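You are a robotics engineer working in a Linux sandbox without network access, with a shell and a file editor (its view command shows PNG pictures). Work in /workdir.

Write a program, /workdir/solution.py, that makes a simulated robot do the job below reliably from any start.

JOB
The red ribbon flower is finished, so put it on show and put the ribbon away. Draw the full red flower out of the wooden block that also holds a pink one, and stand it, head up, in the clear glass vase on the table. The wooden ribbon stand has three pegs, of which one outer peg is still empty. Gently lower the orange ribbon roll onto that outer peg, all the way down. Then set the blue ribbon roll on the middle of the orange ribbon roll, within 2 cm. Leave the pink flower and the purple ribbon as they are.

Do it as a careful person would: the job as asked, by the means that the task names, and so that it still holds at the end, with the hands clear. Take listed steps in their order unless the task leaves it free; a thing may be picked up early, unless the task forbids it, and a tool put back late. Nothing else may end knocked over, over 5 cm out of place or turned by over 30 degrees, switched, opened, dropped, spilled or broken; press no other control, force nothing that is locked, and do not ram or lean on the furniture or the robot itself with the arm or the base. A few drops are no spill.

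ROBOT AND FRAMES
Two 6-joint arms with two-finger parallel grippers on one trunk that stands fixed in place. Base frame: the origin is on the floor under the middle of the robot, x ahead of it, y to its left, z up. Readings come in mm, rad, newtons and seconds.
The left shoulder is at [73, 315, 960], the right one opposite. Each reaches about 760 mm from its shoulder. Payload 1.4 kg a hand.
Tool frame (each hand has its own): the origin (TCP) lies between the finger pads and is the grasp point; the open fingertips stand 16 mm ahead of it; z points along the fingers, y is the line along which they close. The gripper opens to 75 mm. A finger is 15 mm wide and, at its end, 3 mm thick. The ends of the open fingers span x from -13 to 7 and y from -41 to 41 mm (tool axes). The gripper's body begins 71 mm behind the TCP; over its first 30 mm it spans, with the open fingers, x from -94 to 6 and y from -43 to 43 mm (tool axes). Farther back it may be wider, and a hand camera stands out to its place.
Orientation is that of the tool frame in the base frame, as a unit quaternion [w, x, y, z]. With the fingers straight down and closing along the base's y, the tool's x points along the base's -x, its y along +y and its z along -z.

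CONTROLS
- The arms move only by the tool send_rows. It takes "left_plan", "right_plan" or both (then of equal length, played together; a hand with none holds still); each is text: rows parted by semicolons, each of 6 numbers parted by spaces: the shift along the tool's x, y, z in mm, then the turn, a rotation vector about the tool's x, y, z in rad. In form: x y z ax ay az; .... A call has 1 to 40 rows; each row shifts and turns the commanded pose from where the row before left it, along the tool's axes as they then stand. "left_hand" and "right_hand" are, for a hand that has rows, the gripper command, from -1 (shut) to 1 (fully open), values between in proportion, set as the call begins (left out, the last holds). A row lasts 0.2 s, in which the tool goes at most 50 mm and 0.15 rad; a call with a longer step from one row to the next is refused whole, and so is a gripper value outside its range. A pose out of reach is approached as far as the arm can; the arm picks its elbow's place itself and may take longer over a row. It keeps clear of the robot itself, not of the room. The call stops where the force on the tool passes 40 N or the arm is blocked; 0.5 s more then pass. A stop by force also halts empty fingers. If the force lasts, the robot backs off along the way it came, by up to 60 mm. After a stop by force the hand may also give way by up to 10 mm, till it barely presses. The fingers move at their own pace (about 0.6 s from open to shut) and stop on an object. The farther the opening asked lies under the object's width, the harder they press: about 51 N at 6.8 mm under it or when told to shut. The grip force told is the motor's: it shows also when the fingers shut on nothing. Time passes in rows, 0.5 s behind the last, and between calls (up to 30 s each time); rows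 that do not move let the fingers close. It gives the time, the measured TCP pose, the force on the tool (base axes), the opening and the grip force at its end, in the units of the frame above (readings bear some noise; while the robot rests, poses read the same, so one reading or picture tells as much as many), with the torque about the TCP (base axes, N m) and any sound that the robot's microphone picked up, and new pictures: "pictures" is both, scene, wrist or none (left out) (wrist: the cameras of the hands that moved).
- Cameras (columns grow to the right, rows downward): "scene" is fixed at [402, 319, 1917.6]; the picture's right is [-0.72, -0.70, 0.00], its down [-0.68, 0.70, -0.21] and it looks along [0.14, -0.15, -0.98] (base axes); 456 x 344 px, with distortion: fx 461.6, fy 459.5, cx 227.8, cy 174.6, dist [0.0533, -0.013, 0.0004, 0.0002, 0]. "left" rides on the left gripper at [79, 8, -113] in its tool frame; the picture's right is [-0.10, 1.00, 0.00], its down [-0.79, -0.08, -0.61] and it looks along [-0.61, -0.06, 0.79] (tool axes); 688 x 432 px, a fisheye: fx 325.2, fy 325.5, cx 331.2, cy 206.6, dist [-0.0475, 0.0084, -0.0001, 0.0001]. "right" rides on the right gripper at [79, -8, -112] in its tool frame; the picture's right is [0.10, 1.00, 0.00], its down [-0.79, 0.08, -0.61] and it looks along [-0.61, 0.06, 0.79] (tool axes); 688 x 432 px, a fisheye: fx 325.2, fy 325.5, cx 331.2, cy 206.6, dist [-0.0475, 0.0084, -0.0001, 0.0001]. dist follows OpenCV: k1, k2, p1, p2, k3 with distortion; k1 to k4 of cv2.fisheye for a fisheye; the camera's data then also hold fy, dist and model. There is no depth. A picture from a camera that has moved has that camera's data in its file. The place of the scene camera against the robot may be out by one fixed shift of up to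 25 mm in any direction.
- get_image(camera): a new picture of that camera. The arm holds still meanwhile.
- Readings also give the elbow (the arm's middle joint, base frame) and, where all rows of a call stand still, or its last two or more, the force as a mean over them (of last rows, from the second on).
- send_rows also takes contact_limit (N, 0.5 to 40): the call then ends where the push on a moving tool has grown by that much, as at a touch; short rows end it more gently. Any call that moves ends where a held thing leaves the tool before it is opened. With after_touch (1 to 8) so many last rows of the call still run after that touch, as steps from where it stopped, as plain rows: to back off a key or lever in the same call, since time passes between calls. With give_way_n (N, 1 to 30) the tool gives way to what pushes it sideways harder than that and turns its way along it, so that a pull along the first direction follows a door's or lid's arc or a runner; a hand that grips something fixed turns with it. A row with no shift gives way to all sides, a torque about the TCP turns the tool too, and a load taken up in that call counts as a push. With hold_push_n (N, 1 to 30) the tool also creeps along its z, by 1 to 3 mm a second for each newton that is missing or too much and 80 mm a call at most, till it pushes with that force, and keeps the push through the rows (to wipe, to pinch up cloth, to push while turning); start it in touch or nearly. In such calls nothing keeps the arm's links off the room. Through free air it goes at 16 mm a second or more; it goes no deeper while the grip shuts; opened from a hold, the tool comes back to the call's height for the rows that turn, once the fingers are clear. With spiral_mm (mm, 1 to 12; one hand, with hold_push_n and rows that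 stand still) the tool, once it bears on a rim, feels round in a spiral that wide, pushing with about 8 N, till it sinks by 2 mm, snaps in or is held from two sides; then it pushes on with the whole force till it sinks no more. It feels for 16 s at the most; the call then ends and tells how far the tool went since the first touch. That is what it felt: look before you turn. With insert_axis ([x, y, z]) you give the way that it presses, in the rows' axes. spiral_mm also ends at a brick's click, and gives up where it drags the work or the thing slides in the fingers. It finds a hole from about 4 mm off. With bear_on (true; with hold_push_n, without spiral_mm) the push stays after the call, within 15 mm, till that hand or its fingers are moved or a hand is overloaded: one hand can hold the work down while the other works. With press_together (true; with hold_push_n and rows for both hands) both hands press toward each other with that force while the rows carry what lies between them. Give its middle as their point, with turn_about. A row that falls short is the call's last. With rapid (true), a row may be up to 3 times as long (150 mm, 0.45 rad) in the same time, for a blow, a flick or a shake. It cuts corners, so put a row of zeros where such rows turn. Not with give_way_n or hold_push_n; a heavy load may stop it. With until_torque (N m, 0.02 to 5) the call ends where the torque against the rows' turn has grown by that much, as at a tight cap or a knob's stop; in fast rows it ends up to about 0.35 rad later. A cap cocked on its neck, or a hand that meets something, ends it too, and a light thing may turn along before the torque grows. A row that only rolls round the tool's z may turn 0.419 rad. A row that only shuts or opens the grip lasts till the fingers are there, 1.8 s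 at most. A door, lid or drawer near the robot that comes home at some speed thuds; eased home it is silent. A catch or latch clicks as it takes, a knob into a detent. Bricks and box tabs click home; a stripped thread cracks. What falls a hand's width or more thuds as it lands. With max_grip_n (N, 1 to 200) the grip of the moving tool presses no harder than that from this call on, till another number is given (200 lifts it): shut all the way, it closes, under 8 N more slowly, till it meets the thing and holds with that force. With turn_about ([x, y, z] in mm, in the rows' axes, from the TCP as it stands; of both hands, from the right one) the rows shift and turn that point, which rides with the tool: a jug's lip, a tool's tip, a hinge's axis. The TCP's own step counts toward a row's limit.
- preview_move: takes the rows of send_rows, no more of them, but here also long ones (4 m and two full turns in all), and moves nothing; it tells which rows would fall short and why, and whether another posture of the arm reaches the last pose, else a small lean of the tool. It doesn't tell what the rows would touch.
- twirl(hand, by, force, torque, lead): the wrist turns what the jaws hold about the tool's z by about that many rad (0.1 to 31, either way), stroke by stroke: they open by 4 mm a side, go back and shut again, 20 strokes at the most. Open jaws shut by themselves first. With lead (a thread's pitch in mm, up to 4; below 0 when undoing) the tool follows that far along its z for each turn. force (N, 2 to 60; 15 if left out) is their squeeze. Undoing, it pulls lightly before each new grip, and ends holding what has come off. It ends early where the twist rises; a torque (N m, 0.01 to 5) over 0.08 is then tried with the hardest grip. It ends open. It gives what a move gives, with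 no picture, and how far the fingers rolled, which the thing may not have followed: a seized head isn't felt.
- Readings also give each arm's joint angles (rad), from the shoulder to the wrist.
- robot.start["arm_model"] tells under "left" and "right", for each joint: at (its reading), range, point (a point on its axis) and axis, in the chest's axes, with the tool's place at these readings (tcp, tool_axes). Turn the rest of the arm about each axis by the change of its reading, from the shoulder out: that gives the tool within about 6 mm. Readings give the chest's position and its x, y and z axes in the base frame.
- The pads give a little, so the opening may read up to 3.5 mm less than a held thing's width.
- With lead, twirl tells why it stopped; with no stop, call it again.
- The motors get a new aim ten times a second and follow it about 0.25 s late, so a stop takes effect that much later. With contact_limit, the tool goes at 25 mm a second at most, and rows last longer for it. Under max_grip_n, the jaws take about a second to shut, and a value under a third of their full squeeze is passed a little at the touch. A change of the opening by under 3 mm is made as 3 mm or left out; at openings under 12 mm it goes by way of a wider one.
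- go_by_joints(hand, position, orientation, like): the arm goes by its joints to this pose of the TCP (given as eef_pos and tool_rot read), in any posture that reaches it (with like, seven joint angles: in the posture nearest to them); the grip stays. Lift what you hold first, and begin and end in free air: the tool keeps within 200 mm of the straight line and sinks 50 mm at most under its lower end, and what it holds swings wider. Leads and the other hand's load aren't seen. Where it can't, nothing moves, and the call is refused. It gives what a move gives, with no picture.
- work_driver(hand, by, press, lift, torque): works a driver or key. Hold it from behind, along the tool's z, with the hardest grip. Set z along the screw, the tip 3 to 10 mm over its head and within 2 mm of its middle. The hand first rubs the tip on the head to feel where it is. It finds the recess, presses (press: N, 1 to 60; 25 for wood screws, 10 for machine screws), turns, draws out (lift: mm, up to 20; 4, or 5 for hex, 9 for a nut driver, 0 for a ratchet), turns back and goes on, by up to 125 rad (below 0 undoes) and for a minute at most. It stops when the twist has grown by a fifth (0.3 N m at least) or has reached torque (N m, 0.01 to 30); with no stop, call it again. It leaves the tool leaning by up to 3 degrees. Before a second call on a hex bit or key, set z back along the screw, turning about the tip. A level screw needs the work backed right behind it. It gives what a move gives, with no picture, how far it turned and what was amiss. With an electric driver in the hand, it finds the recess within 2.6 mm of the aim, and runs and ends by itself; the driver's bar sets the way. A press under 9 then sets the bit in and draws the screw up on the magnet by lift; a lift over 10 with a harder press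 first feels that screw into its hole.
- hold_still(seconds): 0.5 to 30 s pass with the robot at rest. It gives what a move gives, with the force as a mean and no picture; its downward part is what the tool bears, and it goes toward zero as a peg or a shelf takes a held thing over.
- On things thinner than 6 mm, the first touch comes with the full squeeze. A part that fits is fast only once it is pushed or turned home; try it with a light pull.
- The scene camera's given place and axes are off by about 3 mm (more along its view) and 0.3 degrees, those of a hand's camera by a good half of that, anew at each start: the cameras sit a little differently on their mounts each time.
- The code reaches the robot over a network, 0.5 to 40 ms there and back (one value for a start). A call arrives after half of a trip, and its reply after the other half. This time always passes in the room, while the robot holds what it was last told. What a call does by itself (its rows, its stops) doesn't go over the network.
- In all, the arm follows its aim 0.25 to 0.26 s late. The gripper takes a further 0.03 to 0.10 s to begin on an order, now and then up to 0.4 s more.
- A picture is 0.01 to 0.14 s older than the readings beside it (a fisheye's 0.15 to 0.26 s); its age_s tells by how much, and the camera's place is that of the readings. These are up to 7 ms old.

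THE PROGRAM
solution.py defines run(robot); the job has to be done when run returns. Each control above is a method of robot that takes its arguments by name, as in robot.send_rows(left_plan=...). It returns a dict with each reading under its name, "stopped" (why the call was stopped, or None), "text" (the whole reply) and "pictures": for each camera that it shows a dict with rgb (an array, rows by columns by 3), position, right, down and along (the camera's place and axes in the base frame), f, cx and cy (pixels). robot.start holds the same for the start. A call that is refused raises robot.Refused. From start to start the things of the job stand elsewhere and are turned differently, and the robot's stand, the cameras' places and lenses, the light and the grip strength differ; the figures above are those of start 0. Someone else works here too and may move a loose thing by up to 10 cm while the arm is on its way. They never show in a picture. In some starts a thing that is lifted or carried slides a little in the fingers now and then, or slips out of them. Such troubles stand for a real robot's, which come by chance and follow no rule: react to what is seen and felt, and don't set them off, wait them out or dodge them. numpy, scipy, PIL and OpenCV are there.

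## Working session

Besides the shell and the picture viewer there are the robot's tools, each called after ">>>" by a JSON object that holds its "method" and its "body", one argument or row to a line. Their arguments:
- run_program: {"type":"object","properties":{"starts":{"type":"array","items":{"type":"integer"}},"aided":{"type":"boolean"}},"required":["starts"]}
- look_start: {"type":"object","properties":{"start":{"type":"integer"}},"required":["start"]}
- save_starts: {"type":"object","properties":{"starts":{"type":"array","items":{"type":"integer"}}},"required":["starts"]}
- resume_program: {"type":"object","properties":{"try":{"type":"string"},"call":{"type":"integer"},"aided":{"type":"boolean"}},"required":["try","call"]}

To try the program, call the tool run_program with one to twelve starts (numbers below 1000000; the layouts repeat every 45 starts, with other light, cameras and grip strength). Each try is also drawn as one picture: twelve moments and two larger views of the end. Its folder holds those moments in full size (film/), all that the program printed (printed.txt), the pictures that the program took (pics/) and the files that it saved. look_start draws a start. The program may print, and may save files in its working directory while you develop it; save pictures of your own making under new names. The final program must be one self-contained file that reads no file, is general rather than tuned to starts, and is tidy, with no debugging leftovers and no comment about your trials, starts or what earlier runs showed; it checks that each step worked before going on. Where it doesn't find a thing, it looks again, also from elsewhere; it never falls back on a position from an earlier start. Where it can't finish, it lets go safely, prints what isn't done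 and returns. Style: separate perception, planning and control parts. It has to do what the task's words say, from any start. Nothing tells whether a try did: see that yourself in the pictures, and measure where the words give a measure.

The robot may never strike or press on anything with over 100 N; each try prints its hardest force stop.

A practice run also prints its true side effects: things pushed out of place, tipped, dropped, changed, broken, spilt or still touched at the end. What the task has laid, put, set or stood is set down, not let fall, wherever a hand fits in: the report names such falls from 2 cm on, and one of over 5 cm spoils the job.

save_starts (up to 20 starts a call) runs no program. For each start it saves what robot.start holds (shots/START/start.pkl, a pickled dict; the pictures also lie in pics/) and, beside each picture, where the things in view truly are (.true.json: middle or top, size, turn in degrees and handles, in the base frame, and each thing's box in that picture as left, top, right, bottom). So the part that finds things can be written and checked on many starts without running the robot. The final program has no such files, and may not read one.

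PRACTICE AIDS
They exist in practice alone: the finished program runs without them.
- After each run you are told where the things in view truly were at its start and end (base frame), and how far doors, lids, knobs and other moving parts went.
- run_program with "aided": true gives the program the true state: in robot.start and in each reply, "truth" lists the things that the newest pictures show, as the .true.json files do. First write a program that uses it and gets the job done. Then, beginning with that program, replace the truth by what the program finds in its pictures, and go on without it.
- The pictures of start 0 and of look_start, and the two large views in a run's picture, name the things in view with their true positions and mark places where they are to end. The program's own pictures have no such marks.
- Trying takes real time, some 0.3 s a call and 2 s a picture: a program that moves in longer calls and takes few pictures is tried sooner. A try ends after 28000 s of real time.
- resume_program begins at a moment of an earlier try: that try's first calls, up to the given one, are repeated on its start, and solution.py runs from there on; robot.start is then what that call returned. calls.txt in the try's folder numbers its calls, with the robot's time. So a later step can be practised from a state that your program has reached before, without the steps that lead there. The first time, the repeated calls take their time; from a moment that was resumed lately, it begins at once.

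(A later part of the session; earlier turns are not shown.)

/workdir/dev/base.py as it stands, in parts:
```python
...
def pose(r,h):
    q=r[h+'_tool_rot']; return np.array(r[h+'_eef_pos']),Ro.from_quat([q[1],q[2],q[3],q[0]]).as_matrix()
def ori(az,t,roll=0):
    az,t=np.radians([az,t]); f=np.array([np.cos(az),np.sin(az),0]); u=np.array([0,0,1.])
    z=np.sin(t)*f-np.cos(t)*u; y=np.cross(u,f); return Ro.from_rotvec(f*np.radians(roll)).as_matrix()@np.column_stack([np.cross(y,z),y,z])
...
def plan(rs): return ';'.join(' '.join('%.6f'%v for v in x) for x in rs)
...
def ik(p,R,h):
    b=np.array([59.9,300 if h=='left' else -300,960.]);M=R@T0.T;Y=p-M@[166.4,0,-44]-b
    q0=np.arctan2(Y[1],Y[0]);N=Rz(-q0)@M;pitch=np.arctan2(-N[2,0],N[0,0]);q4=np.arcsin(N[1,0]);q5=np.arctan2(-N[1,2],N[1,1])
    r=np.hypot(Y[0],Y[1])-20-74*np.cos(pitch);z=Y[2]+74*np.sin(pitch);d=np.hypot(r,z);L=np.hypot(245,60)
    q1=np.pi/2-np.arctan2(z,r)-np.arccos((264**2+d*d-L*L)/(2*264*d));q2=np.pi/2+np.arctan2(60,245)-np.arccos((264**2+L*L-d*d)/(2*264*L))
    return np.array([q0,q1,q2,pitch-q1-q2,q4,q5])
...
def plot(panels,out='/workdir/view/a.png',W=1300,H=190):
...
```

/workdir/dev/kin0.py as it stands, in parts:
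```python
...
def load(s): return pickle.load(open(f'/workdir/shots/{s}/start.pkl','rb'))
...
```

```bash
cd /workdir && ls dev runs && cat dev/base.py && cat dev/j3.py && python3 dev/j3.py runs/011_start30
```

```text
dev:
__pycache__
base.py
crop.py
fit0.py
fit1.py
fits.pkl
j0.py
j1.py
j2.py
j3.py
kin0.py
mm.py
mont.py
show.sh
tr.py

runs:
004_start2
005_start1
006_start1
006_start15
006_start46
007_start1
008_start2
009_start15
010_start30
011_start30
import numpy as np, pickle, os, sys, time, cv2
from scipy.spatial.transform import Rotation as Ro
np.set_printoptions(precision=2,suppress=True,linewidth=160)
def pose(r,h):
    q=r[h+'_tool_rot']; return np.array(r[h+'_eef_pos']),Ro.from_quat([q[1],q[2],q[3],q[0]]).as_matrix()
def ori(az,t,roll=0):
    az,t=np.radians([az,t]); f=np.array([np.cos(az),np.sin(az),0]); u=np.array([0,0,1.])
    z=np.sin(t)*f-np.cos(t)*u; y=np.cross(u,f); return Ro.from_rotvec(f*np.radians(roll)).as_matrix()@np.column_stack([np.cross(y,z),y,z])
def rows(p0,R0,p1,R1,step=40,turn=0.12):
    w=Ro.from_matrix(R0.T@R1).as_rotvec(); n=int(max(1,np.ceil(np.linalg.norm(p1-p0)/step),np.ceil(np.linalg.norm(w)/turn)))
    out=[];R=R0
    for i in range(n):
        out.append(np.r_[R.T@(p1-p0)/n,w/n]); R=R@Ro.from_rotvec(w/n).as_matrix()
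    return out
class Rig:
    def __init__(s,robot):
        s.robot=robot; s.r=robot.start; s.cmd={h:pose(s.r,h) for h in('left','right')}; s.log=[s.r]
    def go(s,h,p,R=None,pics=None,step=40,still=2,**k):
        p=np.array(p,float)
        if R is None: R=s.cmd[h][1]
        rs=rows(*s.cmd[h],p,R,step)+[np.zeros(6)]*still
        kw={h+'_plan':';'.join(' '.join('%.4f'%v for v in x) for x in rs)}
        if pics: kw['pictures']=pics
        r=s.robot.send_rows(**kw,**k); s.cmd[h]=(p,R); r['cmd']=(h,p,R)
        pm,Rm=pose(r,h); print(h,p,'err',pm-p,np.degrees(Ro.from_matrix(Rm@R.T).as_rotvec()),r['stopped'],r[h+'_wrist_force'],r[h+'_gripper_width'],r['time'])
        extra=[l for l in r['text'].split('\n') if not l.startswith(('left','right','time','chest'))]
        if extra: print('   ',extra)
        s.log.append(r); s.r=r; return r
    def save(s): pickle.dump(s.log,open('log.pkl','wb'))
CAL={'right':Ro.from_rotvec(np.radians([1.2,-0.3,-2.9])).as_matrix(),'left':np.eye(3)}
def plan(rs): return ';'.join(' '.join('%.6f'%v for v in x) for x in rs)
class Rig2:
    def __init__(s,robot):
        s.robot=robot; s.r=robot.start; s.log=[s.r]; s.f=open('log.txt','w')
    def say(s,*a): print(*a,file=s.f,flush=True)
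    def tp(s,h):
        p,R=pose(s.r,h); return p,R@CAL[h]
    def send(s,h,rs,pics=None,**k):
        kw={h+'_plan':plan(rs)}
        if pics: kw['pictures']=pics
        r=s.robot.send_rows(**kw,**k); s.log.append(r); s.r=r
        extra=[l for l in r['text'].split('\n') if not l.startswith(('left','right','time','chest','truth'))]
        s.say(len(s.log)-1,h,pose(r,h)[0],r['stopped'],'F',r.get(h+'_mean force',r[h+'_wrist_force']),'w',r[h+'_gripper_width'],r[h+'_grasp_force'],'t',r['time'],extra or '')
        return r
    def go(s,h,p,R=None,pics=None,tol=None,step=40,**k):
        p=np.array(p,float)
        for i in range(1 if tol is None else 8):
            p0,R0=pose(s.r,h)
            if R is None: R=R0@CAL[h]
            if i and np.linalg.norm(p-p0)<tol: break
            s.send(h,rows(p0,R0,p,R@CAL[h].T,step)+[np.zeros(6)]*2,pics if tol is None else None,**k)
        if tol and pics: s.look(h)
        return s.r
    def shift(s,h,d,n=1,still=2,**k):
        R=pose(s.r,h)[1]; return s.send(h,[np.r_[R.T@np.array(d,float)/n,0,0,0]]*n+[np.zeros(6)]*still,**k)
    def look(s,h):
        r=s.robot.get_image(camera=h); s.log.append(r); s.pic=r; return r
    def thing(s,name,near,r=None):
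        r=r or s.log[-1]; c=[t for t in r['truth'] if name in t['name']]
        return min(c,key=lambda t:np.linalg.norm(np.array(t.get('centre',t.get('top')))[:2]-near[:2]))
    def save(s): pickle.dump(s.log,open('log.pkl','wb'))
def Rz(a): c,s=np.cos(a),np.sin(a); return np.array([[c,-s,0],[s,c,0],[0,0,1]])
def Ry(a): c,s=np.cos(a),np.sin(a); return np.array([[c,0,s],[0,1,0],[-s,0,c]])
def Rx(a): c,s=np.cos(a),np.sin(a); return np.array([[1,0,0],[0,c,-s],[0,s,c]])
T0=np.array([[0,0,1],[0,1,0],[-1,0,0.]])
# q: yaw, shoulder, elbow pitch (rel), wrist pitch, wrist yaw, roll -- all zero with the upper arm upright and the rest ahead
def fk(q,h):
    b=np.array([59.9,300 if h=='left' else -300,960.]);R=Rz(q[0]);S=b+R@[20,0,0];R=R@Ry(q[1]);E=S+R@[0,0,264];R=R@Ry(q[2]);W=E+R@[245,0,60]
    R=R@Ry(q[3]);Y=W+R@[74,0,0];R=R@Rz(q[4])@Rx(q[5]);return Y+R@[166.4,0,-44],R@T0
def ik(p,R,h):
    b=np.array([59.9,300 if h=='left' else -300,960.]);M=R@T0.T;Y=p-M@[166.4,0,-44]-b
    q0=np.arctan2(Y[1],Y[0]);N=Rz(-q0)@M;pitch=np.arctan2(-N[2,0],N[0,0]);q4=np.arcsin(N[1,0]);q5=np.arctan2(-N[1,2],N[1,1])
    r=np.hypot(Y[0],Y[1])-20-74*np.cos(pitch);z=Y[2]+74*np.sin(pitch);d=np.hypot(r,z);L=np.hypot(245,60)
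    q1=np.pi/2-np.arctan2(z,r)-np.arccos((264**2+d*d-L*L)/(2*264*d));q2=np.pi/2+np.arctan2(60,245)-np.arccos((264**2+L*L-d*d)/(2*264*L))
    return np.array([q0,q1,q2,pitch-q1-q2,q4,q5])
def qread(r,h):
    a=np.array(r[h+'_joint angles']);s=1 if h=='right' else -1
    return np.array([s*a[0],a[1],a[3]-np.pi/2,a[4],-s*(a[5]-np.pi/2),s*a[6]])
def plot(panels,out='/workdir/view/a.png',W=1300,H=190):
    ims=[];col=[(0,0,220),(0,150,0),(220,0,0),(0,160,200),(180,0,180),(150,150,0)]
    for title,series in panels:
        im=np.full((H,W,3),255,np.uint8);lo=min(np.min(s) for s in series);hi=max(np.max(s) for s in series)+1e-9
        y0=int(H-8-(0-lo)/(hi-lo)*(H-16));cv2.line(im,(0,y0),(W,y0),(200,200,200))
        for s,c in zip(series,col):
            pts=np.c_[np.linspace(5,W-5,len(s)),H-8-(np.array(s)-lo)/(hi-lo)*(H-16)].astype(np.int32)
            cv2.polylines(im,[pts],False,c,1,cv2.LINE_AA)
        cv2.putText(im,f'{title} [{lo:.1f},{hi:.1f}]',(4,14),0,.5,(0,0,0));im[-1]=0;ims.append(im)
    cv2.imwrite(out,np.vstack(ims))
BAND=np.array([3.5,11,9,7,5,4])/1000
def jac(q,h):
    p,R=fk(q,h);J=[]
    for d in np.eye(6)*1e-5:
        p1,R1=fk(q+d,h);J.append(np.r_[p1-p,Ro.from_matrix(R1@R.T).as_rotvec()]/1e-5)
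    return np.array(J).T
class Rig3(Rig2):
    def __init__(s,robot):
        super().__init__(robot); s.e={h:np.zeros(6) for h in('left','right')}
    def q(s,h): return ik(*pose(s.r,h),h)
    def send(s,h,rs,pics=None,**k):
        q0=s.q(h);p,R=fk(q0+s.e[h],h)
        for x in rs: p=p+R@x[:3];R=R@Ro.from_rotvec(x[3:]).as_matrix()
        qc=ik(p,R,h);r=super().send(h,rs,pics,**k)
        s.e[h]=np.clip(qc-s.q(h),-1.3*BAND,1.3*BAND) if not r['stopped'] else np.zeros(6)
        return r
    def nudge(s,h,p,R,gain=1,n=2,**k):
        q=s.q(h);p0,R0=pose(s.r,h);J=jac(q,h);W=np.array([1,1,1,25,25,25.])
        err=np.r_[p-p0,Ro.from_matrix(R@CAL[h].T@R0.T).as_rotvec()]
        best=None
        for m in range(64):
            use=np.array([(m>>j)&1 for j in range(6)],bool);dq=np.zeros(6)
            if m: dq[use]=np.linalg.lstsq(np.vstack([(J*W[:,None])[:,use],np.eye(use.sum())*20]),np.r_[err*W,np.zeros(use.sum())],rcond=None)[0]
            lever=np.linalg.norm(J[:3],axis=0);jump=np.where(use,np.maximum(.8*BAND-np.sign(dq)*s.e[h],0),0)
            c=np.sum(((J@dq-err)*W)**2)+np.sum((.12*jump*lever)**2)+np.sum((use*lever*.0005)**2)
            if best is None or c<best[0]: best=c,dq*gain+np.sign(dq)*jump
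        a=fk(q+s.e[h],h);b=fk(q+s.e[h]+best[1],h);rs=rows(*a,*b)
        return s.send(h,[rs[0]/n]*n+[np.zeros(6)] if len(rs)==1 else rs+[np.zeros(6)],**k)
from base import *
L=pickle.load(open(sys.argv[1]+'/log.pkl','rb'));h='right'
P=np.array([pose(l[1],h)[0] for l in L])-[560,-330,920]
plot([('xyz'[j],[P[:,j]]) for j in range(3)],H=170)
print(np.diff([l[1]['time'] for l in L])[::14])
[0.7 0.7 1.5 1.5 2.5 2.5 4.5 4.5 8.5 8.5]
```

```bash
cd /workdir && cat solution.py && cat dev/fit0.py dev/fit1.py && cat dev/mm.py dev/crop.py dev/tr.py dev/show.sh
```

```text
import sys; sys.path.insert(0,'/workdir/dev')
from base import *
def run(robot):
    h='right'; r=robot.start; L=[]
    p0=np.array([560,-330,920.]);R0=ori(0,40)
    r=robot.send_rows(right_plan=plan(rows(*pose(r,h),p0,R0)+[np.zeros(6)]*2))
    for k,n in enumerate((1,5,10,20,40)):
        for i in range(28):
            d=R0.T@[0,0,-1. if i<14 else 1.]
            r=robot.send_rows(right_plan=plan([np.r_[d/n,0,0,0]]*n)); L.append((n,r))
    pickle.dump(L,open('log.pkl','wb'))
from base import *
from scipy.optimize import least_squares
from scipy.ndimage import map_coordinates
class Cam:
    def __init__(s,p):
        s.rgb=p['rgb'];s.p=np.array(p['position'],float);R=np.column_stack([p['right'],p['down'],p['along']]);U,_,V=np.linalg.svd(R);s.R=U@V
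        s.f=np.array([p['f'],p['fy']]);s.c=np.array([p['cx'],p['cy']]);s.k=p['dist']
    def proj(s,P,x=np.zeros(6)):
        R=Ro.from_rotvec(x[:3]).as_matrix()@s.R
        Q=(P-s.p-x[3:])@R; r=np.hypot(Q[...,0],Q[...,1]); th=np.arctan2(r,Q[...,2]); t2=th*th;k=s.k
        d=th*(1+t2*(k[0]+t2*(k[1]+t2*(k[2]+t2*k[3]))))
        return Q[...,:2]*(d/np.maximum(r,1e-9))[...,None]*s.f+s.c
def stand_edges(peg,cp,G):
    # G: halfL halfW thick pitch pegtop radius
    hl,hw,th,pitch,top,rad=G
    c=np.array([peg[0],peg[1]+85,0.]); P=[];T=[];K=[]
    def line(a,b,n,k):
        a=np.array(a,float);b=np.array(b,float)
        for u in np.linspace(0.06,0.94,n): P.append(c+a+(b-a)*u);T.append((b-a)/np.linalg.norm(b-a));K.append(k)
    line([hw,-hl,760+th],[hw,hl,760+th],50,0)
    line([-hw,-hl,760],[-hw,hl,760],50,1)
    for sg in(-1,1):
        z=760 if (cp[1]-c[1])*sg>hl else 760+th
        line([-hw,sg*hl,z],[hw,sg*hl,z],20,2 if z>760 else 3)
    for i in(-1,0,1):
        q=np.array([0,i*pitch,0.]); d=(c+q-cp)*[1,1,0]; d/=np.linalg.norm(d); n=np.array([-d[1],d[0],0])
        z0=780 if i<1 else 806
        for sg in(-1,1): line(q+sg*rad*n+[0,0,z0],q+sg*rad*n+[0,0,top-2],20,4)
        for u in(-.3,0,.3):
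            s_=1 if cp[2]>top else -1
            P.append(c+q+[0,0,top]+s_*d*rad*np.sqrt(1-u*u)+n*u*rad);T.append(n);K.append(5)
            if i<1: P.append(c+q+[0,0,760+th]-d*rad*np.sqrt(1-u*u)+n*u*rad);T.append(n);K.append(6)
    return np.array(P),np.array(T),np.array(K)
def wood(rgb):
    h=cv2.cvtColor(cv2.GaussianBlur(rgb,(0,0),1),cv2.COLOR_RGB2HSV)
    return ((h[...,0]>8)&(h[...,0]<24)&(h[...,1]>70)&(h[...,2]>60))
def search(cam,x,P,T,L):
    u=cam.proj(P,x);t=cam.proj(P+T*.5,x)-u;t/=np.linalg.norm(t,axis=1)[:,None];n=np.c_[-t[:,1],t[:,0]]
    s=np.arange(-L-1,L+1.01,.25)
    prof=0
    for o in(-1,0,1):
        xy=u[:,None]+n[:,None]*s[None,:,None]+o*t[:,None]
        prof=prof+np.stack([map_coordinates(cam.im[...,c],[xy[...,1],xy[...,0]],order=1,cval=0) for c in range(3)],-1)/3
    g=np.linalg.norm((prof[:,8:]-prof[:,:-8])*[1,2,2],axis=-1);ss=s[4:-4]
    i=np.argmax(g*np.exp(-(ss/L)**2/2),1); ok=(i>0)&(i<len(ss)-1)
    w=np.maximum(g-0.6*g[np.arange(len(i)),i][:,None],0)*(abs(ss[None]-ss[i][:,None])<2); d=(w*ss).sum(1)/(w.sum(1)+1e-9)
    ok&=(g.max(1)>6)&(prof[...,0].min(1)>28)&(u[:,0]>5)&(u[:,0]<683)&(u[:,1]>3)&(u[:,1]<428)
    return u+n*d[:,None],n,ok
G0=np.array([130,42.5,16,85,855,4.])
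def fit(pic,peg,x0=None,G=G0):
    cam=Cam(pic);cam.im=cv2.cvtColor(cam.rgb.astype(np.float32)/255,cv2.COLOR_RGB2Lab)
    P,T,K=stand_edges(peg,cam.p,G)
    if x0 is None:
        m=wood(cam.rgb).astype(np.uint8); e=cv2.Canny(m*255,50,100); dt=np.minimum(cv2.distanceTransform(255-e,cv2.DIST_L2,3),25)
        best=None;rng=np.random.default_rng(0)
        def res(x):
            u=cam.proj(P,x); return np.r_[map_coordinates(dt,[u[:,1],u[:,0]],order=1,cval=6),x[3:]/3]
        for k in range(25):
            r=least_squares(res,np.r_[rng.normal(0,.05,3),rng.normal(0,3,3)],loss='cauchy',f_scale=3,x_scale=[.01]*3+[2]*3,max_nfev=25,diff_step=None)
            if best is None or r.cost<best.cost: best=r
        x=best.x
    else: x=x0
    for L in(6,4,3,2.5,2.5):
        P,T,K=stand_edges(peg,cam.p+x[3:],G)
        m,n,ok=search(cam,x,P,T,L)
        r=least_squares(lambda x:((cam.proj(P[ok],x)-m[ok])*n[ok]).sum(1),x,loss='cauchy',f_scale=L/6,x_scale=[.01]*3+[2]*3);x=r.x
    return cam,x,(P,T,K,m,n,ok),r
if __name__=='__main__':
    out={}
    for run in sys.argv[1:]:
        log=pickle.load(open(run+'/log.pkl','rb'));peg=[t['top'] for t in log[0]['truth'] if 'peg' in t['name']][0]
        x=None;ims=[];out[run]=[]
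        for r in log[1:]:
            if 'right' not in r['pictures']: continue
            cam,x,D,f=fit(r['pictures']['right'],peg)
            p,R=pose(r,'right');dR=Ro.from_rotvec(x[:3]).as_matrix();pt=cam.p+x[3:]+dR@(p-cam.p)
            print('tcp',p,'rot',np.degrees(x[:3]),'dcam',x[3:],'dtcp',pt-p,'n',D[5].sum(),'med %.2f'%np.median(abs(f.fun)))
            im=cam.rgb[...,::-1].copy()
            for u in cam.proj(D[0],x)[D[5]]: cv2.circle(im,tuple(np.int32(u*16)),8,(0,255,0),-1,shift=4)
            ims.append(im[::-1,::-1]); out[run].append((r,x,D))
        cv2.imwrite('view/a.png',np.vstack([np.hstack([ims[i],ims[j]]) for i,j in((0,3),(12,15))]))
    pickle.dump(out,open('dev/fits.pkl','wb'))
from fit0 import *
runs=sys.argv[1:]
V=[]
for run in runs:
    log=pickle.load(open(run+'/log.pkl','rb'));peg=[t['top'] for t in log[0]['truth'] if 'peg' in t['name']][0]
    off={'1':[-5,2,4],'15':[-2.5,-3.5,1],'46':[-1.3,-2.5,3.3]}[run.split('start')[1]]
    for r in log[1:]:
        if 'right' not in r['pictures']: continue
        p,R=pose(r,'right');w=R@np.radians([1.45,0,-2.8]);c=r['pictures']['right']['position']
        x0=np.r_[w,p+off+Ro.from_rotvec(w).apply(c-p)-c]
        V.append([run,r,peg,x0])
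G=G0.copy()
for it in range(3):
    F=[fit(v[1]['pictures']['right'],v[2],v[3],G) for v in V]
    for v,f in zip(V,F): v[3]=f[1]
    # joint refinement of geometry by Schur-like projection
    A=[];b=[];KK=[]
    for v,(cam,x,(P,T,K,m,n,ok),_) in zip(V,F):
        f=lambda x,G:((cam.proj(stand_edges(v[2],cam.p+v[3][3:],G)[0][ok],x)-m[ok])*n[ok]).sum(1)
        r0=f(x,G);w=1/np.sqrt(1+(r0/.4)**2)
        Jx=np.stack([(f(x+d,G)-r0)/d.sum() for d in np.diag([1e-4]*3+[1e-2]*3)],1)*w[:,None]
        Jg=np.stack([(f(x,G+d)-r0)/.01 for d in np.eye(6)*.01],1)*w[:,None]
        Pj=np.eye(len(r0))-Jx@np.linalg.pinv(Jx); A.append(Pj@Jg);b.append(Pj@(r0*w));KK.append(np.c_[K[ok],r0])
    A=np.vstack(A);b=np.concatenate(b);fr=[1,2,3,4,5]
    G[fr]-=np.linalg.lstsq(A[:,fr],b,rcond=None)[0];KK=np.vstack(KK)
    print(G,[(k,round(np.median(abs(KK[KK[:,0]==k,1])),2)) for k in range(7) if (KK[:,0]==k).any()])
ims=[]
for v,(cam,x,D,f) in zip(V,F):
    p,R=pose(v[1],'right');dR=Ro.from_rotvec(x[:3]).as_matrix();pt=cam.p+x[3:]+dR@(p-cam.p)
    print('tcp',p.round(),'rot_tool',np.degrees(R.T@x[:3]),'dtcp',pt-p,'n',D[5].sum(),'med %.2f'%np.median(abs(f.fun)))
    im=cam.rgb[...,::-1].copy()
    for u in cam.proj(D[0],x)[D[5]]: cv2.circle(im,tuple(np.int32(u*16)),8,(0,255,0),-1,shift=4)
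    ims.append(im[::-1,::-1])
cv2.imwrite('view/a.png',np.vstack([np.hstack([ims[i],ims[j]]) for i,j in((0,20),(46,32))]))
pickle.dump([(v[0],v[1]['right_joint angles'],pose(v[1],'right'),v[1]['pictures']['right']['position'],v[3]) for v in V],open('dev/fits.pkl','wb'))
import cv2,numpy as np,sys,glob,os
# usage: mm.py out cols scale files...
out,cols,sc=sys.argv[1],int(sys.argv[2]),float(sys.argv[3])
ims=[]
for f in sys.argv[4:]:
    im=cv2.imread(f)
    if im.shape[1]==688: im=im[::-1,::-1].copy()
    if im.shape[:2]!=(432,688):
        k=min(432/im.shape[0],688/im.shape[1]); im=cv2.resize(im,None,fx=k,fy=k,interpolation=cv2.INTER_CUBIC)
        c=np.zeros((432,688,3),np.uint8); c[:im.shape[0],:im.shape[1]]=im[:432,:688]; im=c
    im=cv2.resize(im,None,fx=sc,fy=sc,interpolation=cv2.INTER_CUBIC if sc>1 else cv2.INTER_AREA)
    cv2.putText(im,os.path.basename(f)[:-4],(2,14),0,0.5,(0,255,255),1); ims.append(im)
while len(ims)%cols: ims.append(ims[0]*0)
cv2.imwrite(out,np.vstack([np.hstack(ims[i:i+cols]) for i in range(0,len(ims),cols)]))
import cv2,numpy as np,sys
# crop.py out cols size zoom  file:cx:cy ...   (coords in the 180-rotated picture)
out,cols,w,z=sys.argv[1],int(sys.argv[2]),int(sys.argv[3]),float(sys.argv[4])
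ims=[]
for a in sys.argv[5:]:
    f,x,y=a.split(':');x=int(x);y=int(y)
    im=cv2.imread(f)
    if im.shape[1]==688: im=im[::-1,::-1]
    im=cv2.copyMakeBorder(np.ascontiguousarray(im),w,w,w,w,0)
    c=im[y+w//2:y+w//2+w,x+w//2:x+w//2+w]
    ims.append(cv2.resize(c,None,fx=z,fy=z,interpolation=cv2.INTER_CUBIC))
while len(ims)%cols: ims.append(ims[0]*0)
cv2.imwrite(out,np.vstack([np.hstack(ims[i:i+cols]) for i in range(0,len(ims),cols)]))
import json,pickle,numpy as np
for s in range(60):
    t=json.load(open(f'shots/{s}/pics/000_scene.true.json'))['things']
    d=pickle.load(open(f'shots/{s}/start.pkl','rb'))
    out=[]
    pet=[x['centre'] for x in t if x['name']=='glued petal']
    for x in t:
        if x['name']=='glued petal': continue
        c=x.get('centre',x.get('top'))
        if 'size' not in x: out.append(str(x)[:200]); continue
        out.append(f"{x['name'].split()[-1][:4]}({c[0]:.0f},{c[1]:.0f},{c[2]:.0f}|{x['size'][0]:.0f}|{x['yaw']:.0f})")
    print(s,' '.join(sorted(out)),'cam',np.round(d['pictures']['scene']['position']).astype(int), np.round(d['left_eef_pos']).astype(int),np.round(d['right_eef_pos']).astype(int))
#!/bin/bash
cut -c1-${2:-260} /workdir/runs/$1/log.txt
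```

View /workdir/view/a.png

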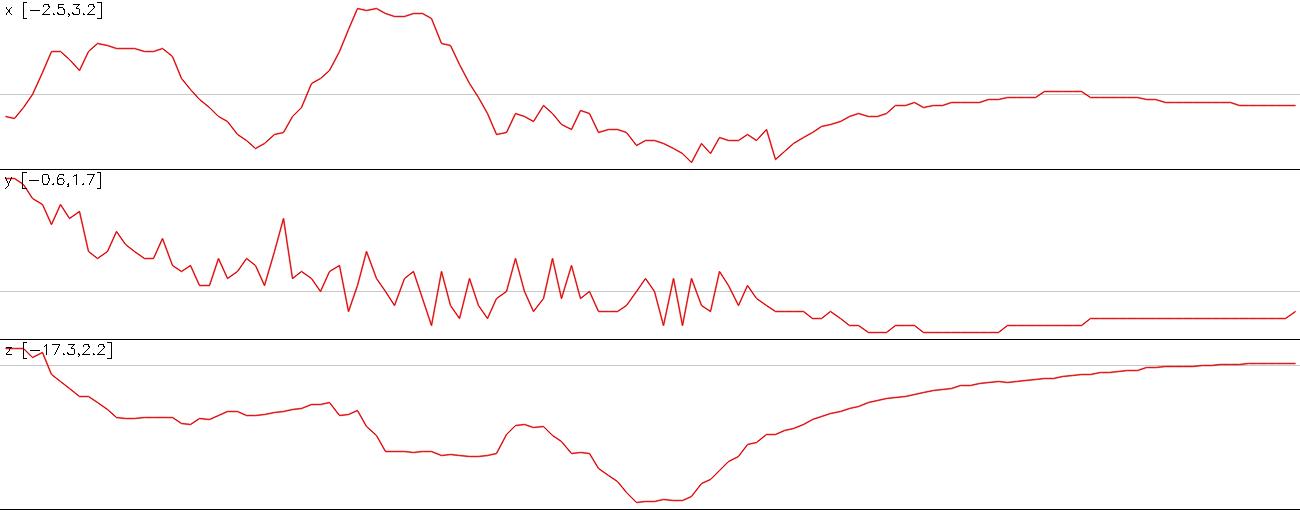

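View /workdir/start0/pics/000_scene.png

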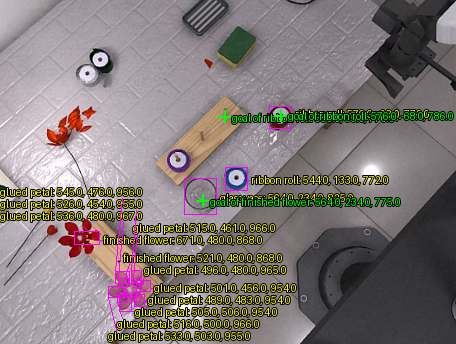

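```bash
cd /workdir && ls runs/011_start30 && cut -c1-250 runs/011_start30/calls.txt | sed -n '1,4p;30,32p;60,62p;90,91p' && cat dev/j2.py && ls runs/010_start30 && python3 - <<'E'
import pickle
L=pickle.load(open('runs/011_start30/log.pkl','rb'))
print(L[90][1]['text'])
print({k:v for k,v in L[90][1].items() if k not in('text','pictures')})
E
```

```text
calls.txt
film
film.png
log.pkl
pics
printed.txt
solution.py
1 2.2 s send_rows
2 2.9 s send_rows
3 3.6 s send_rows
4 4.3 s send_rows
30 23.3 s send_rows
31 24.8 s send_rows
32 26.3 s send_rows
60 71.4 s send_rows
61 73.9 s send_rows
62 76.4 s send_rows
90 156.5 s send_rows
91 161.0 s send_rows
from base import *
L=pickle.load(open(sys.argv[1]+'/log.pkl','rb'));h='right'
q0=L[0][1]
Q=np.array([ik(*pose(l[2],h),h) for l in L])-q0;QC=np.array([l[1] for l in L])-q0
Q2=np.array([qread(l[2],h) for l in L])-q0
plot([('q%d'%j,[Q[:,j]*1e3,QC[:,j]*1e3,Q2[:,j]*1e3]) for j in range(5)],H=170)
print(np.diff([l[2]['time'] for l in L])[::10])
calls.txt
film
film.png
log.pkl
pics
printed.txt
solution.py
time: 165.5
left_eef_pos: [307.7, 301.7, 884.7]
left_tool_rot: [0.004, 0.002, 1.0, 0.003]
left_wrist_force: [-1.2, -0.5, 0.7]
left_mean force: [0.08, 0.01, -0.11]
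left_wrist_torque: [-0.01, 0.01, 0.0]
left_gripper_width: 75.0
left_grasp_force: 0.1
left_joint angles: [0.0, 0.138, 0.0, 2.065, 0.93, 1.578, -0.005]
left_elbow: [116.0, 300.1, 1222.0]
right_eef_pos: [559.0, -330.4, 914.2]
right_tool_rot: [0.338, 0.001, 0.941, -0.002]
right_wrist_force: [1.2, 0.1, -2.4]
right_mean force: [0.54, 0.14, -1.46]
right_wrist_torque: [-0.03, -0.04, -0.02]
right_gripper_width: 75.0
right_grasp_force: 0.2
right_joint angles: [-0.07, 0.464, 0.0, 1.62, 0.368, 1.531, -0.054]
right_elbow: [198.0, -310.0, 1196.1]
right joints allow a turn about the tool's z of: [2.094, -1.92]
chest position: [-0.0, -0.0, 959.8]
chest axes: [[1.0, 0.0, 0.0], [0.0, 1.0, 0.0], [0.0, 0.0, 1.0]]
{'stopped': None, 'time': 165.5, 'left_eef_pos': [307.7, 301.7, 884.7], 'left_tool_rot': [0.004, 0.002, 1.0, 0.003], 'left_wrist_force': [-1.2, -0.5, 0.7], 'left_mean force': [0.08, 0.01, -0.11], 'left_wrist_torque': [-0.01, 0.01, 0.0], 'left_gripper_width': 75.0, 'left_grasp_force': 0.1, 'left_joint angles': [0.0, 0.138, 0.0, 2.065, 0.93, 1.578, -0.005], 'left_elbow': [116.0, 300.1, 1222.0], 'right_eef_pos': [559.0, -330.4, 914.2], 'right_tool_rot': [0.338, 0.001, 0.941, -0.002], 'right_wrist_force': [1.2, 0.1, -2.4], 'right_mean force': [0.54, 0.14, -1.46], 'right_wrist_torque': [-0.03, -0.04, -0.02], 'right_gripper_width': 75.0, 'right_grasp_force': 0.2, 'right_joint angles': [-0.07, 0.464, 0.0, 1.62, 0.368, 1.531, -0.054], 'right_elbow': [198.0, -310.0, 1196.1], "right joints allow a turn about the tool's z of": [2.094, -1.92], 'chest position': [-0.0, -0.0, 959.8], 'chest axes': [[1.0, 0.0, 0.0], [0.0, 1.0, 0.0], [0.0, 0.0, 1.0]], 'truth': [{'name': 'finished flower', 'centre': [671.0, 280.0, 868.0], 'size': [23.0, 23.0, 193.0], 'yaw': -90.0, 'tilt': 3, 'foot_top_z': [771.0, 965.0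]}, {'name': 'glass vase', 'centre': [540.0, 52.0, 825.0], 'size': [75.0, 75.0, 130.0], 'yaw': -54.0, 'tilt': 0, 'foot_top_z': [760.0, 890.0]}, {'name': 'ribbon roll', 'centre': [613.0, -282.0, 772.0], 'size': [54.0, 54.0, 25.0], 'yaw': -22.0, 'tilt': 0, 'foot_top_z': [760.0, 785.0]}, {'name': 'third ribbon stand peg', 'top': [680.0, -165.0, 776.0], 'size': [64.0, 64.0], 'yaw': -90.0}, {'name': 'ribbon roll', 'centre': [547.0, -51.0, 772.0], 'size': [57.0, 57.0, 25.0], 'yaw': 170.0, 'tilt': 0, 'foot_top_z': [760.0, 785.0]}, {'name': 'ribbon end', 'centre': [622.0, -259.0, 773.0], 'corners': [[640.0, -270.0, 760.0], [602.0, -249.0, 785.0], [590.0, -256.0, 760.0], [641.0, -285.0, 760.0]], 'top_z': 785.0, 'own_corners': [[641.0, -285.0, 760.0], [590.0, -256.0, 760.0], [590.0, -256.0, 785.0], [641.0, -285.0, 785.0]], 'lies_open': 0.16}, {'name': 'glued petal', 'centre': [489.0, 283.0, 954.0], 'corners': [[509.0, 281.0, 941.0], [490.0, 294.0, 954.0], [474.0, 285.0, 971.0], [484.0, 273.0, 956.0]], 'top_z': 971.0, 'own_corners': [[496.0, 291.0, 949.0], [481.0, 293.0, 963.0], [479.0, 276.0, 962.0], [495.0, 274.0, 949.0]], 'lies_open': 0.84}, {'name': 'glued petal', 'centre': [496.0, 280.0, 965.0], 'corners': [[508.0, 280.0, 945.0], [496.0, 291.0, 965.0], [491.0, 280.0, 980.0], [497.0, 269.0, 965.0]], 'top_z': 988.0, 'own_corners': [[500.0, 288.0, 958.0], [493.0, 288.0, 977.0], [493.0, 272.0, 977.0], [500.0, 272.0, 958.0]], 'lies_open': 0.44}, {'name': 'glued petal', 'centre': [505.0, 306.0, 954.0], 'corners': [[515.0, 307.0, 951.0], [497.0, 319.0, 970.0], [493.0, 304.0, 956.0], [514.0, 287.0, 942.0]], 'top_z': 970.0, 'own_corners': [[515.0, 303.0, 949.0], [508.0, 318.0, 962.0], [493.0, 311.0, 962.0], [500.0, 296.0, 949.0]], 'lies_open': 0.84}, {'name': 'glued petal', 'centre': [501.0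, 256.0, 954.0], 'corners': [[510.0, 250.0, 954.0], [513.0, 273.0, 942.0], [490.0, 260.0, 956.0], [492.0, 244.0, 971.0]], 'top_z': 971.0, 'own_corners': [[498.0, 266.0, 948.0], [489.0, 254.0, 963.0], [503.0, 244.0, 963.0], [512.0, 258.0, 950.0]], 'lies_open': 0.82}, {'name': 'finished flower', 'centre': [521.0, 280.0, 868.0], 'size': [23.0, 23.0, 193.0], 'yaw': -90.0, 'tilt': 3, 'foot_top_z': [771.0, 965.0]}, {'name': 'glued petal', 'centre': [516.0, 300.0, 966.0], 'corners': [[527.0, 300.0, 966.0], [512.0, 304.0, 978.0], [505.0, 300.0, 965.0], [517.0, 289.0, 945.0]], 'top_z': 989.0, 'own_corners': [[524.0, 297.0, 959.0], [523.0, 303.0, 979.0], [507.0, 303.0, 978.0], [508.0, 296.0, 958.0]], 'lies_open': 0.42}, {'name': 'glued petal', 'centre': [515.0, 261.0, 966.0], 'corners': [[526.0, 260.0, 966.0], [517.0, 271.0, 945.0], [504.0, 260.0, 970.0], [511.0, 257.0, 978.0]], 'top_z': 989.0, 'own_corners': [[507.0, 264.0, 958.0], [506.0, 258.0, 978.0], [522.0, 257.0, 979.0], [524.0, 263.0, 959.0]], 'lies_open': 0.38}, {'name': 'glued petal', 'centre': [526.0, 254.0, 955.0], 'corners': [[536.0, 258.0, 956.0], [520.0, 272.0, 942.0], [517.0, 247.0, 958.0], [530.0, 240.0, 973.0]], 'top_z': 973.0, 'own_corners': [[516.0, 257.0, 950.0], [521.0, 242.0, 964.0], [537.0, 248.0, 965.0], [532.0, 263.0, 951.0]], 'lies_open': 0.81}, {'name': 'glued petal', 'centre': [533.0, 303.0, 955.0], 'corners': [[541.0, 314.0, 973.0], [526.0, 312.0, 958.0], [522.0, 287.0, 942.0], [542.0, 296.0, 956.0]], 'top_z': 973.0, 'own_corners': [[536.0, 292.0, 951.0], [545.0, 305.0, 965.0], [532.0, 315.0, 964.0], [523.0, 302.0, 950.0]], 'lies_open': 0.78}, {'name': 'glued petal', 'centre': [536.0, 280.0, 967.0], 'corners': [[540.0, 277.0, 979.0], [537.0, 291.0, 971.0], [526.0, 280.0, 945.0], [536.0, 269.0, 967.0]],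 'top_z': 990.0, 'own_corners': [[533.0, 272.0, 959.0], [539.0, 272.0, 979.0], [538.0, 288.0, 979.0], [533.0, 288.0, 959.0]], 'lies_open': 0.37}]}
```

```bash
cd /workdir && cat >> dev/base.py <<'E'
class Arm4:
    def __init__(s,robot,h):
        s.robot=robot;s.h=h;s.r=robot.start;s.p,s.R=pose(s.r,h);s.L=[]
    def rows(s,p1,R1,n=None):
        p0,R0=s.p,s.R;w=Ro.from_matrix(R0.T@R1).as_rotvec()
        n=n or int(max(1,np.ceil(np.linalg.norm(p1-p0)/40),np.ceil(np.linalg.norm(w)/.12)));out=[]
        for i in range(1,n+1):
            d=np.round(s.R.T@(p0+(p1-p0)*i/n-s.p),1);a=np.round(Ro.from_matrix(s.R.T@R0@Ro.from_rotvec(w*i/n).as_matrix()).as_rotvec(),3)
            s.p=s.p+s.R@d;s.R=s.R@Ro.from_rotvec(a).as_matrix();out.append(np.r_[d,a])
        return out
    def note(s,tag,r,t0):
        s.r=r;s.L.append((tag,s.p.copy(),s.R.copy(),{k:v for k,v in r.items() if k not in('truth','pictures')},time.time()-t0));return r
    def go(s,p,R,n=None,still=0,tag='',**k):
        t0=time.time();return s.note(tag,s.robot.send_rows(**{s.h+'_plan':plan(s.rows(np.array(p,float),R,n)+[np.zeros(6)]*still)},**k),t0)
    def hold(s,t,tag='hold'):
        t0=time.time();return s.note(tag,s.robot.hold_still(seconds=t),t0)
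    def save(s): pickle.dump(s.L,open('log.pkl','wb'))
E
cat > solution.py <<'E'
import sys; sys.path.insert(0,'/workdir/dev')
from base import *
def run(robot):
    a=Arm4(robot,'right');rng=np.random.default_rng(0)
    for i in range(3): a.hold(20)
    p0=np.array([560,-330,920.]);R0=ori(0,40)
    a.go(p0,R0)
    for i in range(10): a.hold(20)
    for i in range(20): a.go(p0+rng.uniform(-40,40,3),ori(rng.uniform(-20,20),40+rng.uniform(-5,15),rng.uniform(-10,10)),tag='walk')
    a.go(p0,R0)
    for i in range(10): a.hold(20)
    for n,st in((1,1),(5,1),(1,.3)):
        for i in range(40): a.go(p0+[0,0,-st*(i+1 if i<20 else 39-i)],R0,n=n,tag='z')
    for i in range(20): a.go(p0+[.1*(i%2),0,0],R0,n=1,tag='dither')
    for i in range(20): a.go(p0+[.1*(i%2),0,0]+[3,3,-4],R0,n=1,tag='dither2')
    a.save()
E
cat > dev/j4.py <<'E'
from base import *
L=pickle.load(open(sys.argv[1]+'/log.pkl','rb'));h=sys.argv[2] if len(sys.argv)>2 else 'right'
E=np.array([pose(l[3],h)[0]-l[1] for l in L]);Q=np.array([ik(*pose(l[3],h),h)-ik(l[1],l[2],h) for l in L])*1e3
plot([('xyz'[j],[E[:,j]]) for j in range(3)]+[('q%d'%j,[Q[:,j]]) for j in range(6)],H=115)
for t in dict.fromkeys(l[0] for l in L): print(t,np.mean([l[4] for l in L if l[0]==t]))
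E
```

```text
(no output)
```

>>> {"method": "run_program", "body": {
  "starts": [30]
}}

```text
start 30: the program ran to its end; ended at 643 s after 205 calls; force stops 0; side effects: none; picture: runs/012_start30/film.png
truly, at the start (base frame, mm): finished flower middle [671.0, 280.0, 868.0], turned -90.0 degrees; glass vase middle [540.0, 52.0, 825.0], turned -54.0 degrees; ribbon roll middle [613.0, -282.0, 772.0], turned -22.0 degrees; third ribbon stand peg top [680.0, -165.0, 776.0], turned -90.0 degrees; ribbon roll middle [547.0, -51.0, 772.0], turned 170.0 degrees; glued petal middle [489.0, 283.0, 954.0], its own corners [[496.0, 291.0, 949.0], [481.0, 293.0, 963.0], [479.0, 276.0, 962.0], [495.0, 274.0, 949.0]], 84% lying open; glued petal middle [496.0, 280.0, 965.0], its own corners [[500.0, 288.0, 958.0], [493.0, 288.0, 977.0], [493.0, 272.0, 977.0], [500.0, 272.0, 958.0]], 44% lying open; glued petal middle [505.0, 306.0, 954.0], its own corners [[515.0, 303.0, 949.0], [508.0, 318.0, 962.0], [493.0, 311.0, 962.0], [500.0, 296.0, 949.0]], 84% lying open; glued petal middle [501.0, 256.0, 954.0], its own corners [[498.0, 266.0, 948.0], [489.0, 254.0, 963.0], [503.0, 244.0, 963.0], [512.0, 258.0, 950.0]], 82% lying open; finished flower middle [521.0, 280.0, 868.0], turned -90.0 degrees; glued petal middle [516.0, 300.0, 966.0], its own corners [[524.0, 297.0, 959.0], [523.0, 303.0, 979.0], [507.0, 303.0, 978.0], [508.0, 296.0, 958.0]], 42% lying open; glued petal middle [515.0, 261.0, 966.0], its own corners [[507.0, 264.0, 958.0], [506.0, 258.0, 978.0], [522.0, 257.0, 979.0], [524.0, 263.0, 959.0]], 38% lying open; glued petal middle [526.0, 254.0, 955.0], its own corners [[516.0, 257.0, 950.0], [521.0, 242.0, 964.0], [537.0, 248.0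, 965.0], [532.0, 263.0, 951.0]], 81% lying open; glued petal middle [533.0, 303.0, 955.0], its own corners [[536.0, 292.0, 951.0], [545.0, 305.0, 965.0], [532.0, 315.0, 964.0], [523.0, 302.0, 950.0]], 78% lying open; glued petal middle [536.0, 280.0, 967.0], its own corners [[533.0, 272.0, 959.0], [539.0, 272.0, 979.0], [538.0, 288.0, 979.0], [533.0, 288.0, 959.0]], 37% lying open; glued petal middle [545.0, 276.0, 956.0], its own corners [[537.0, 269.0, 950.0], [552.0, 267.0, 965.0], [554.0, 283.0, 966.0], [540.0, 285.0, 950.0]], 80% lying open
truly, at the end (base frame, mm): finished flower middle [671.0, 280.0, 868.0], turned -90.0 degrees; glass vase middle [540.0, 52.0, 825.0], turned -54.0 degrees; ribbon roll middle [613.0, -282.0, 772.0], turned -22.0 degrees; third ribbon stand peg top [680.0, -165.0, 776.0], turned -90.0 degrees; ribbon roll middle [547.0, -51.0, 772.0], turned 170.0 degrees; ribbon end middle [622.0, -259.0, 773.0], its own corners [[641.0, -285.0, 760.0], [590.0, -256.0, 760.0], [590.0, -256.0, 785.0], [641.0, -285.0, 785.0]], 16% lying open; glued petal middle [489.0, 283.0, 954.0], its own corners [[496.0, 291.0, 949.0], [481.0, 293.0, 963.0], [479.0, 276.0, 962.0], [495.0, 274.0, 949.0]], 84% lying open; glued petal middle [496.0, 280.0, 965.0], its own corners [[500.0, 288.0, 958.0], [493.0, 288.0, 977.0], [493.0, 272.0, 977.0], [500.0, 272.0, 958.0]], 44% lying open; glued petal middle [505.0, 306.0, 954.0], its own corners [[515.0, 303.0, 949.0], [508.0, 318.0, 962.0], [493.0, 311.0, 962.0], [500.0, 296.0, 949.0]], 84% lying open; glued petal middle [501.0, 256.0, 954.0], its own corners [[498.0, 266.0, 948.0], [489.0, 254.0, 963.0], [503.0, 244.0, 963.0], [512.0, 258.0, 950.0]], 82% lying open; finished flower middle [521.0, 280.0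, 868.0], turned -90.0 degrees; glued petal middle [516.0, 300.0, 966.0], its own corners [[524.0, 297.0, 959.0], [523.0, 303.0, 979.0], [507.0, 303.0, 978.0], [508.0, 296.0, 958.0]], 42% lying open; glued petal middle [515.0, 261.0, 966.0], its own corners [[507.0, 264.0, 958.0], [506.0, 258.0, 978.0], [522.0, 257.0, 979.0], [524.0, 263.0, 959.0]], 38% lying open; glued petal middle [526.0, 254.0, 955.0], its own corners [[516.0, 257.0, 950.0], [521.0, 242.0, 964.0], [537.0, 248.0, 965.0], [532.0, 263.0, 951.0]], 81% lying open; glued petal middle [533.0, 303.0, 955.0], its own corners [[536.0, 292.0, 951.0], [545.0, 305.0, 965.0], [532.0, 315.0, 964.0], [523.0, 302.0, 950.0]], 78% lying open; glued petal middle [536.0, 280.0, 967.0], its own corners [[533.0, 272.0, 959.0], [539.0, 272.0, 979.0], [538.0, 288.0, 979.0], [533.0, 288.0, 959.0]], 37% lying open
```

```bash
cd /workdir && python3 dev/j4.py runs/012_start30
```

```text
hold 26.937652484230373
 3.116919159889221
walk 2.469210708141327
z 1.6052307903766632
dither 1.133131754398346
dither2 1.0378133058547974
```

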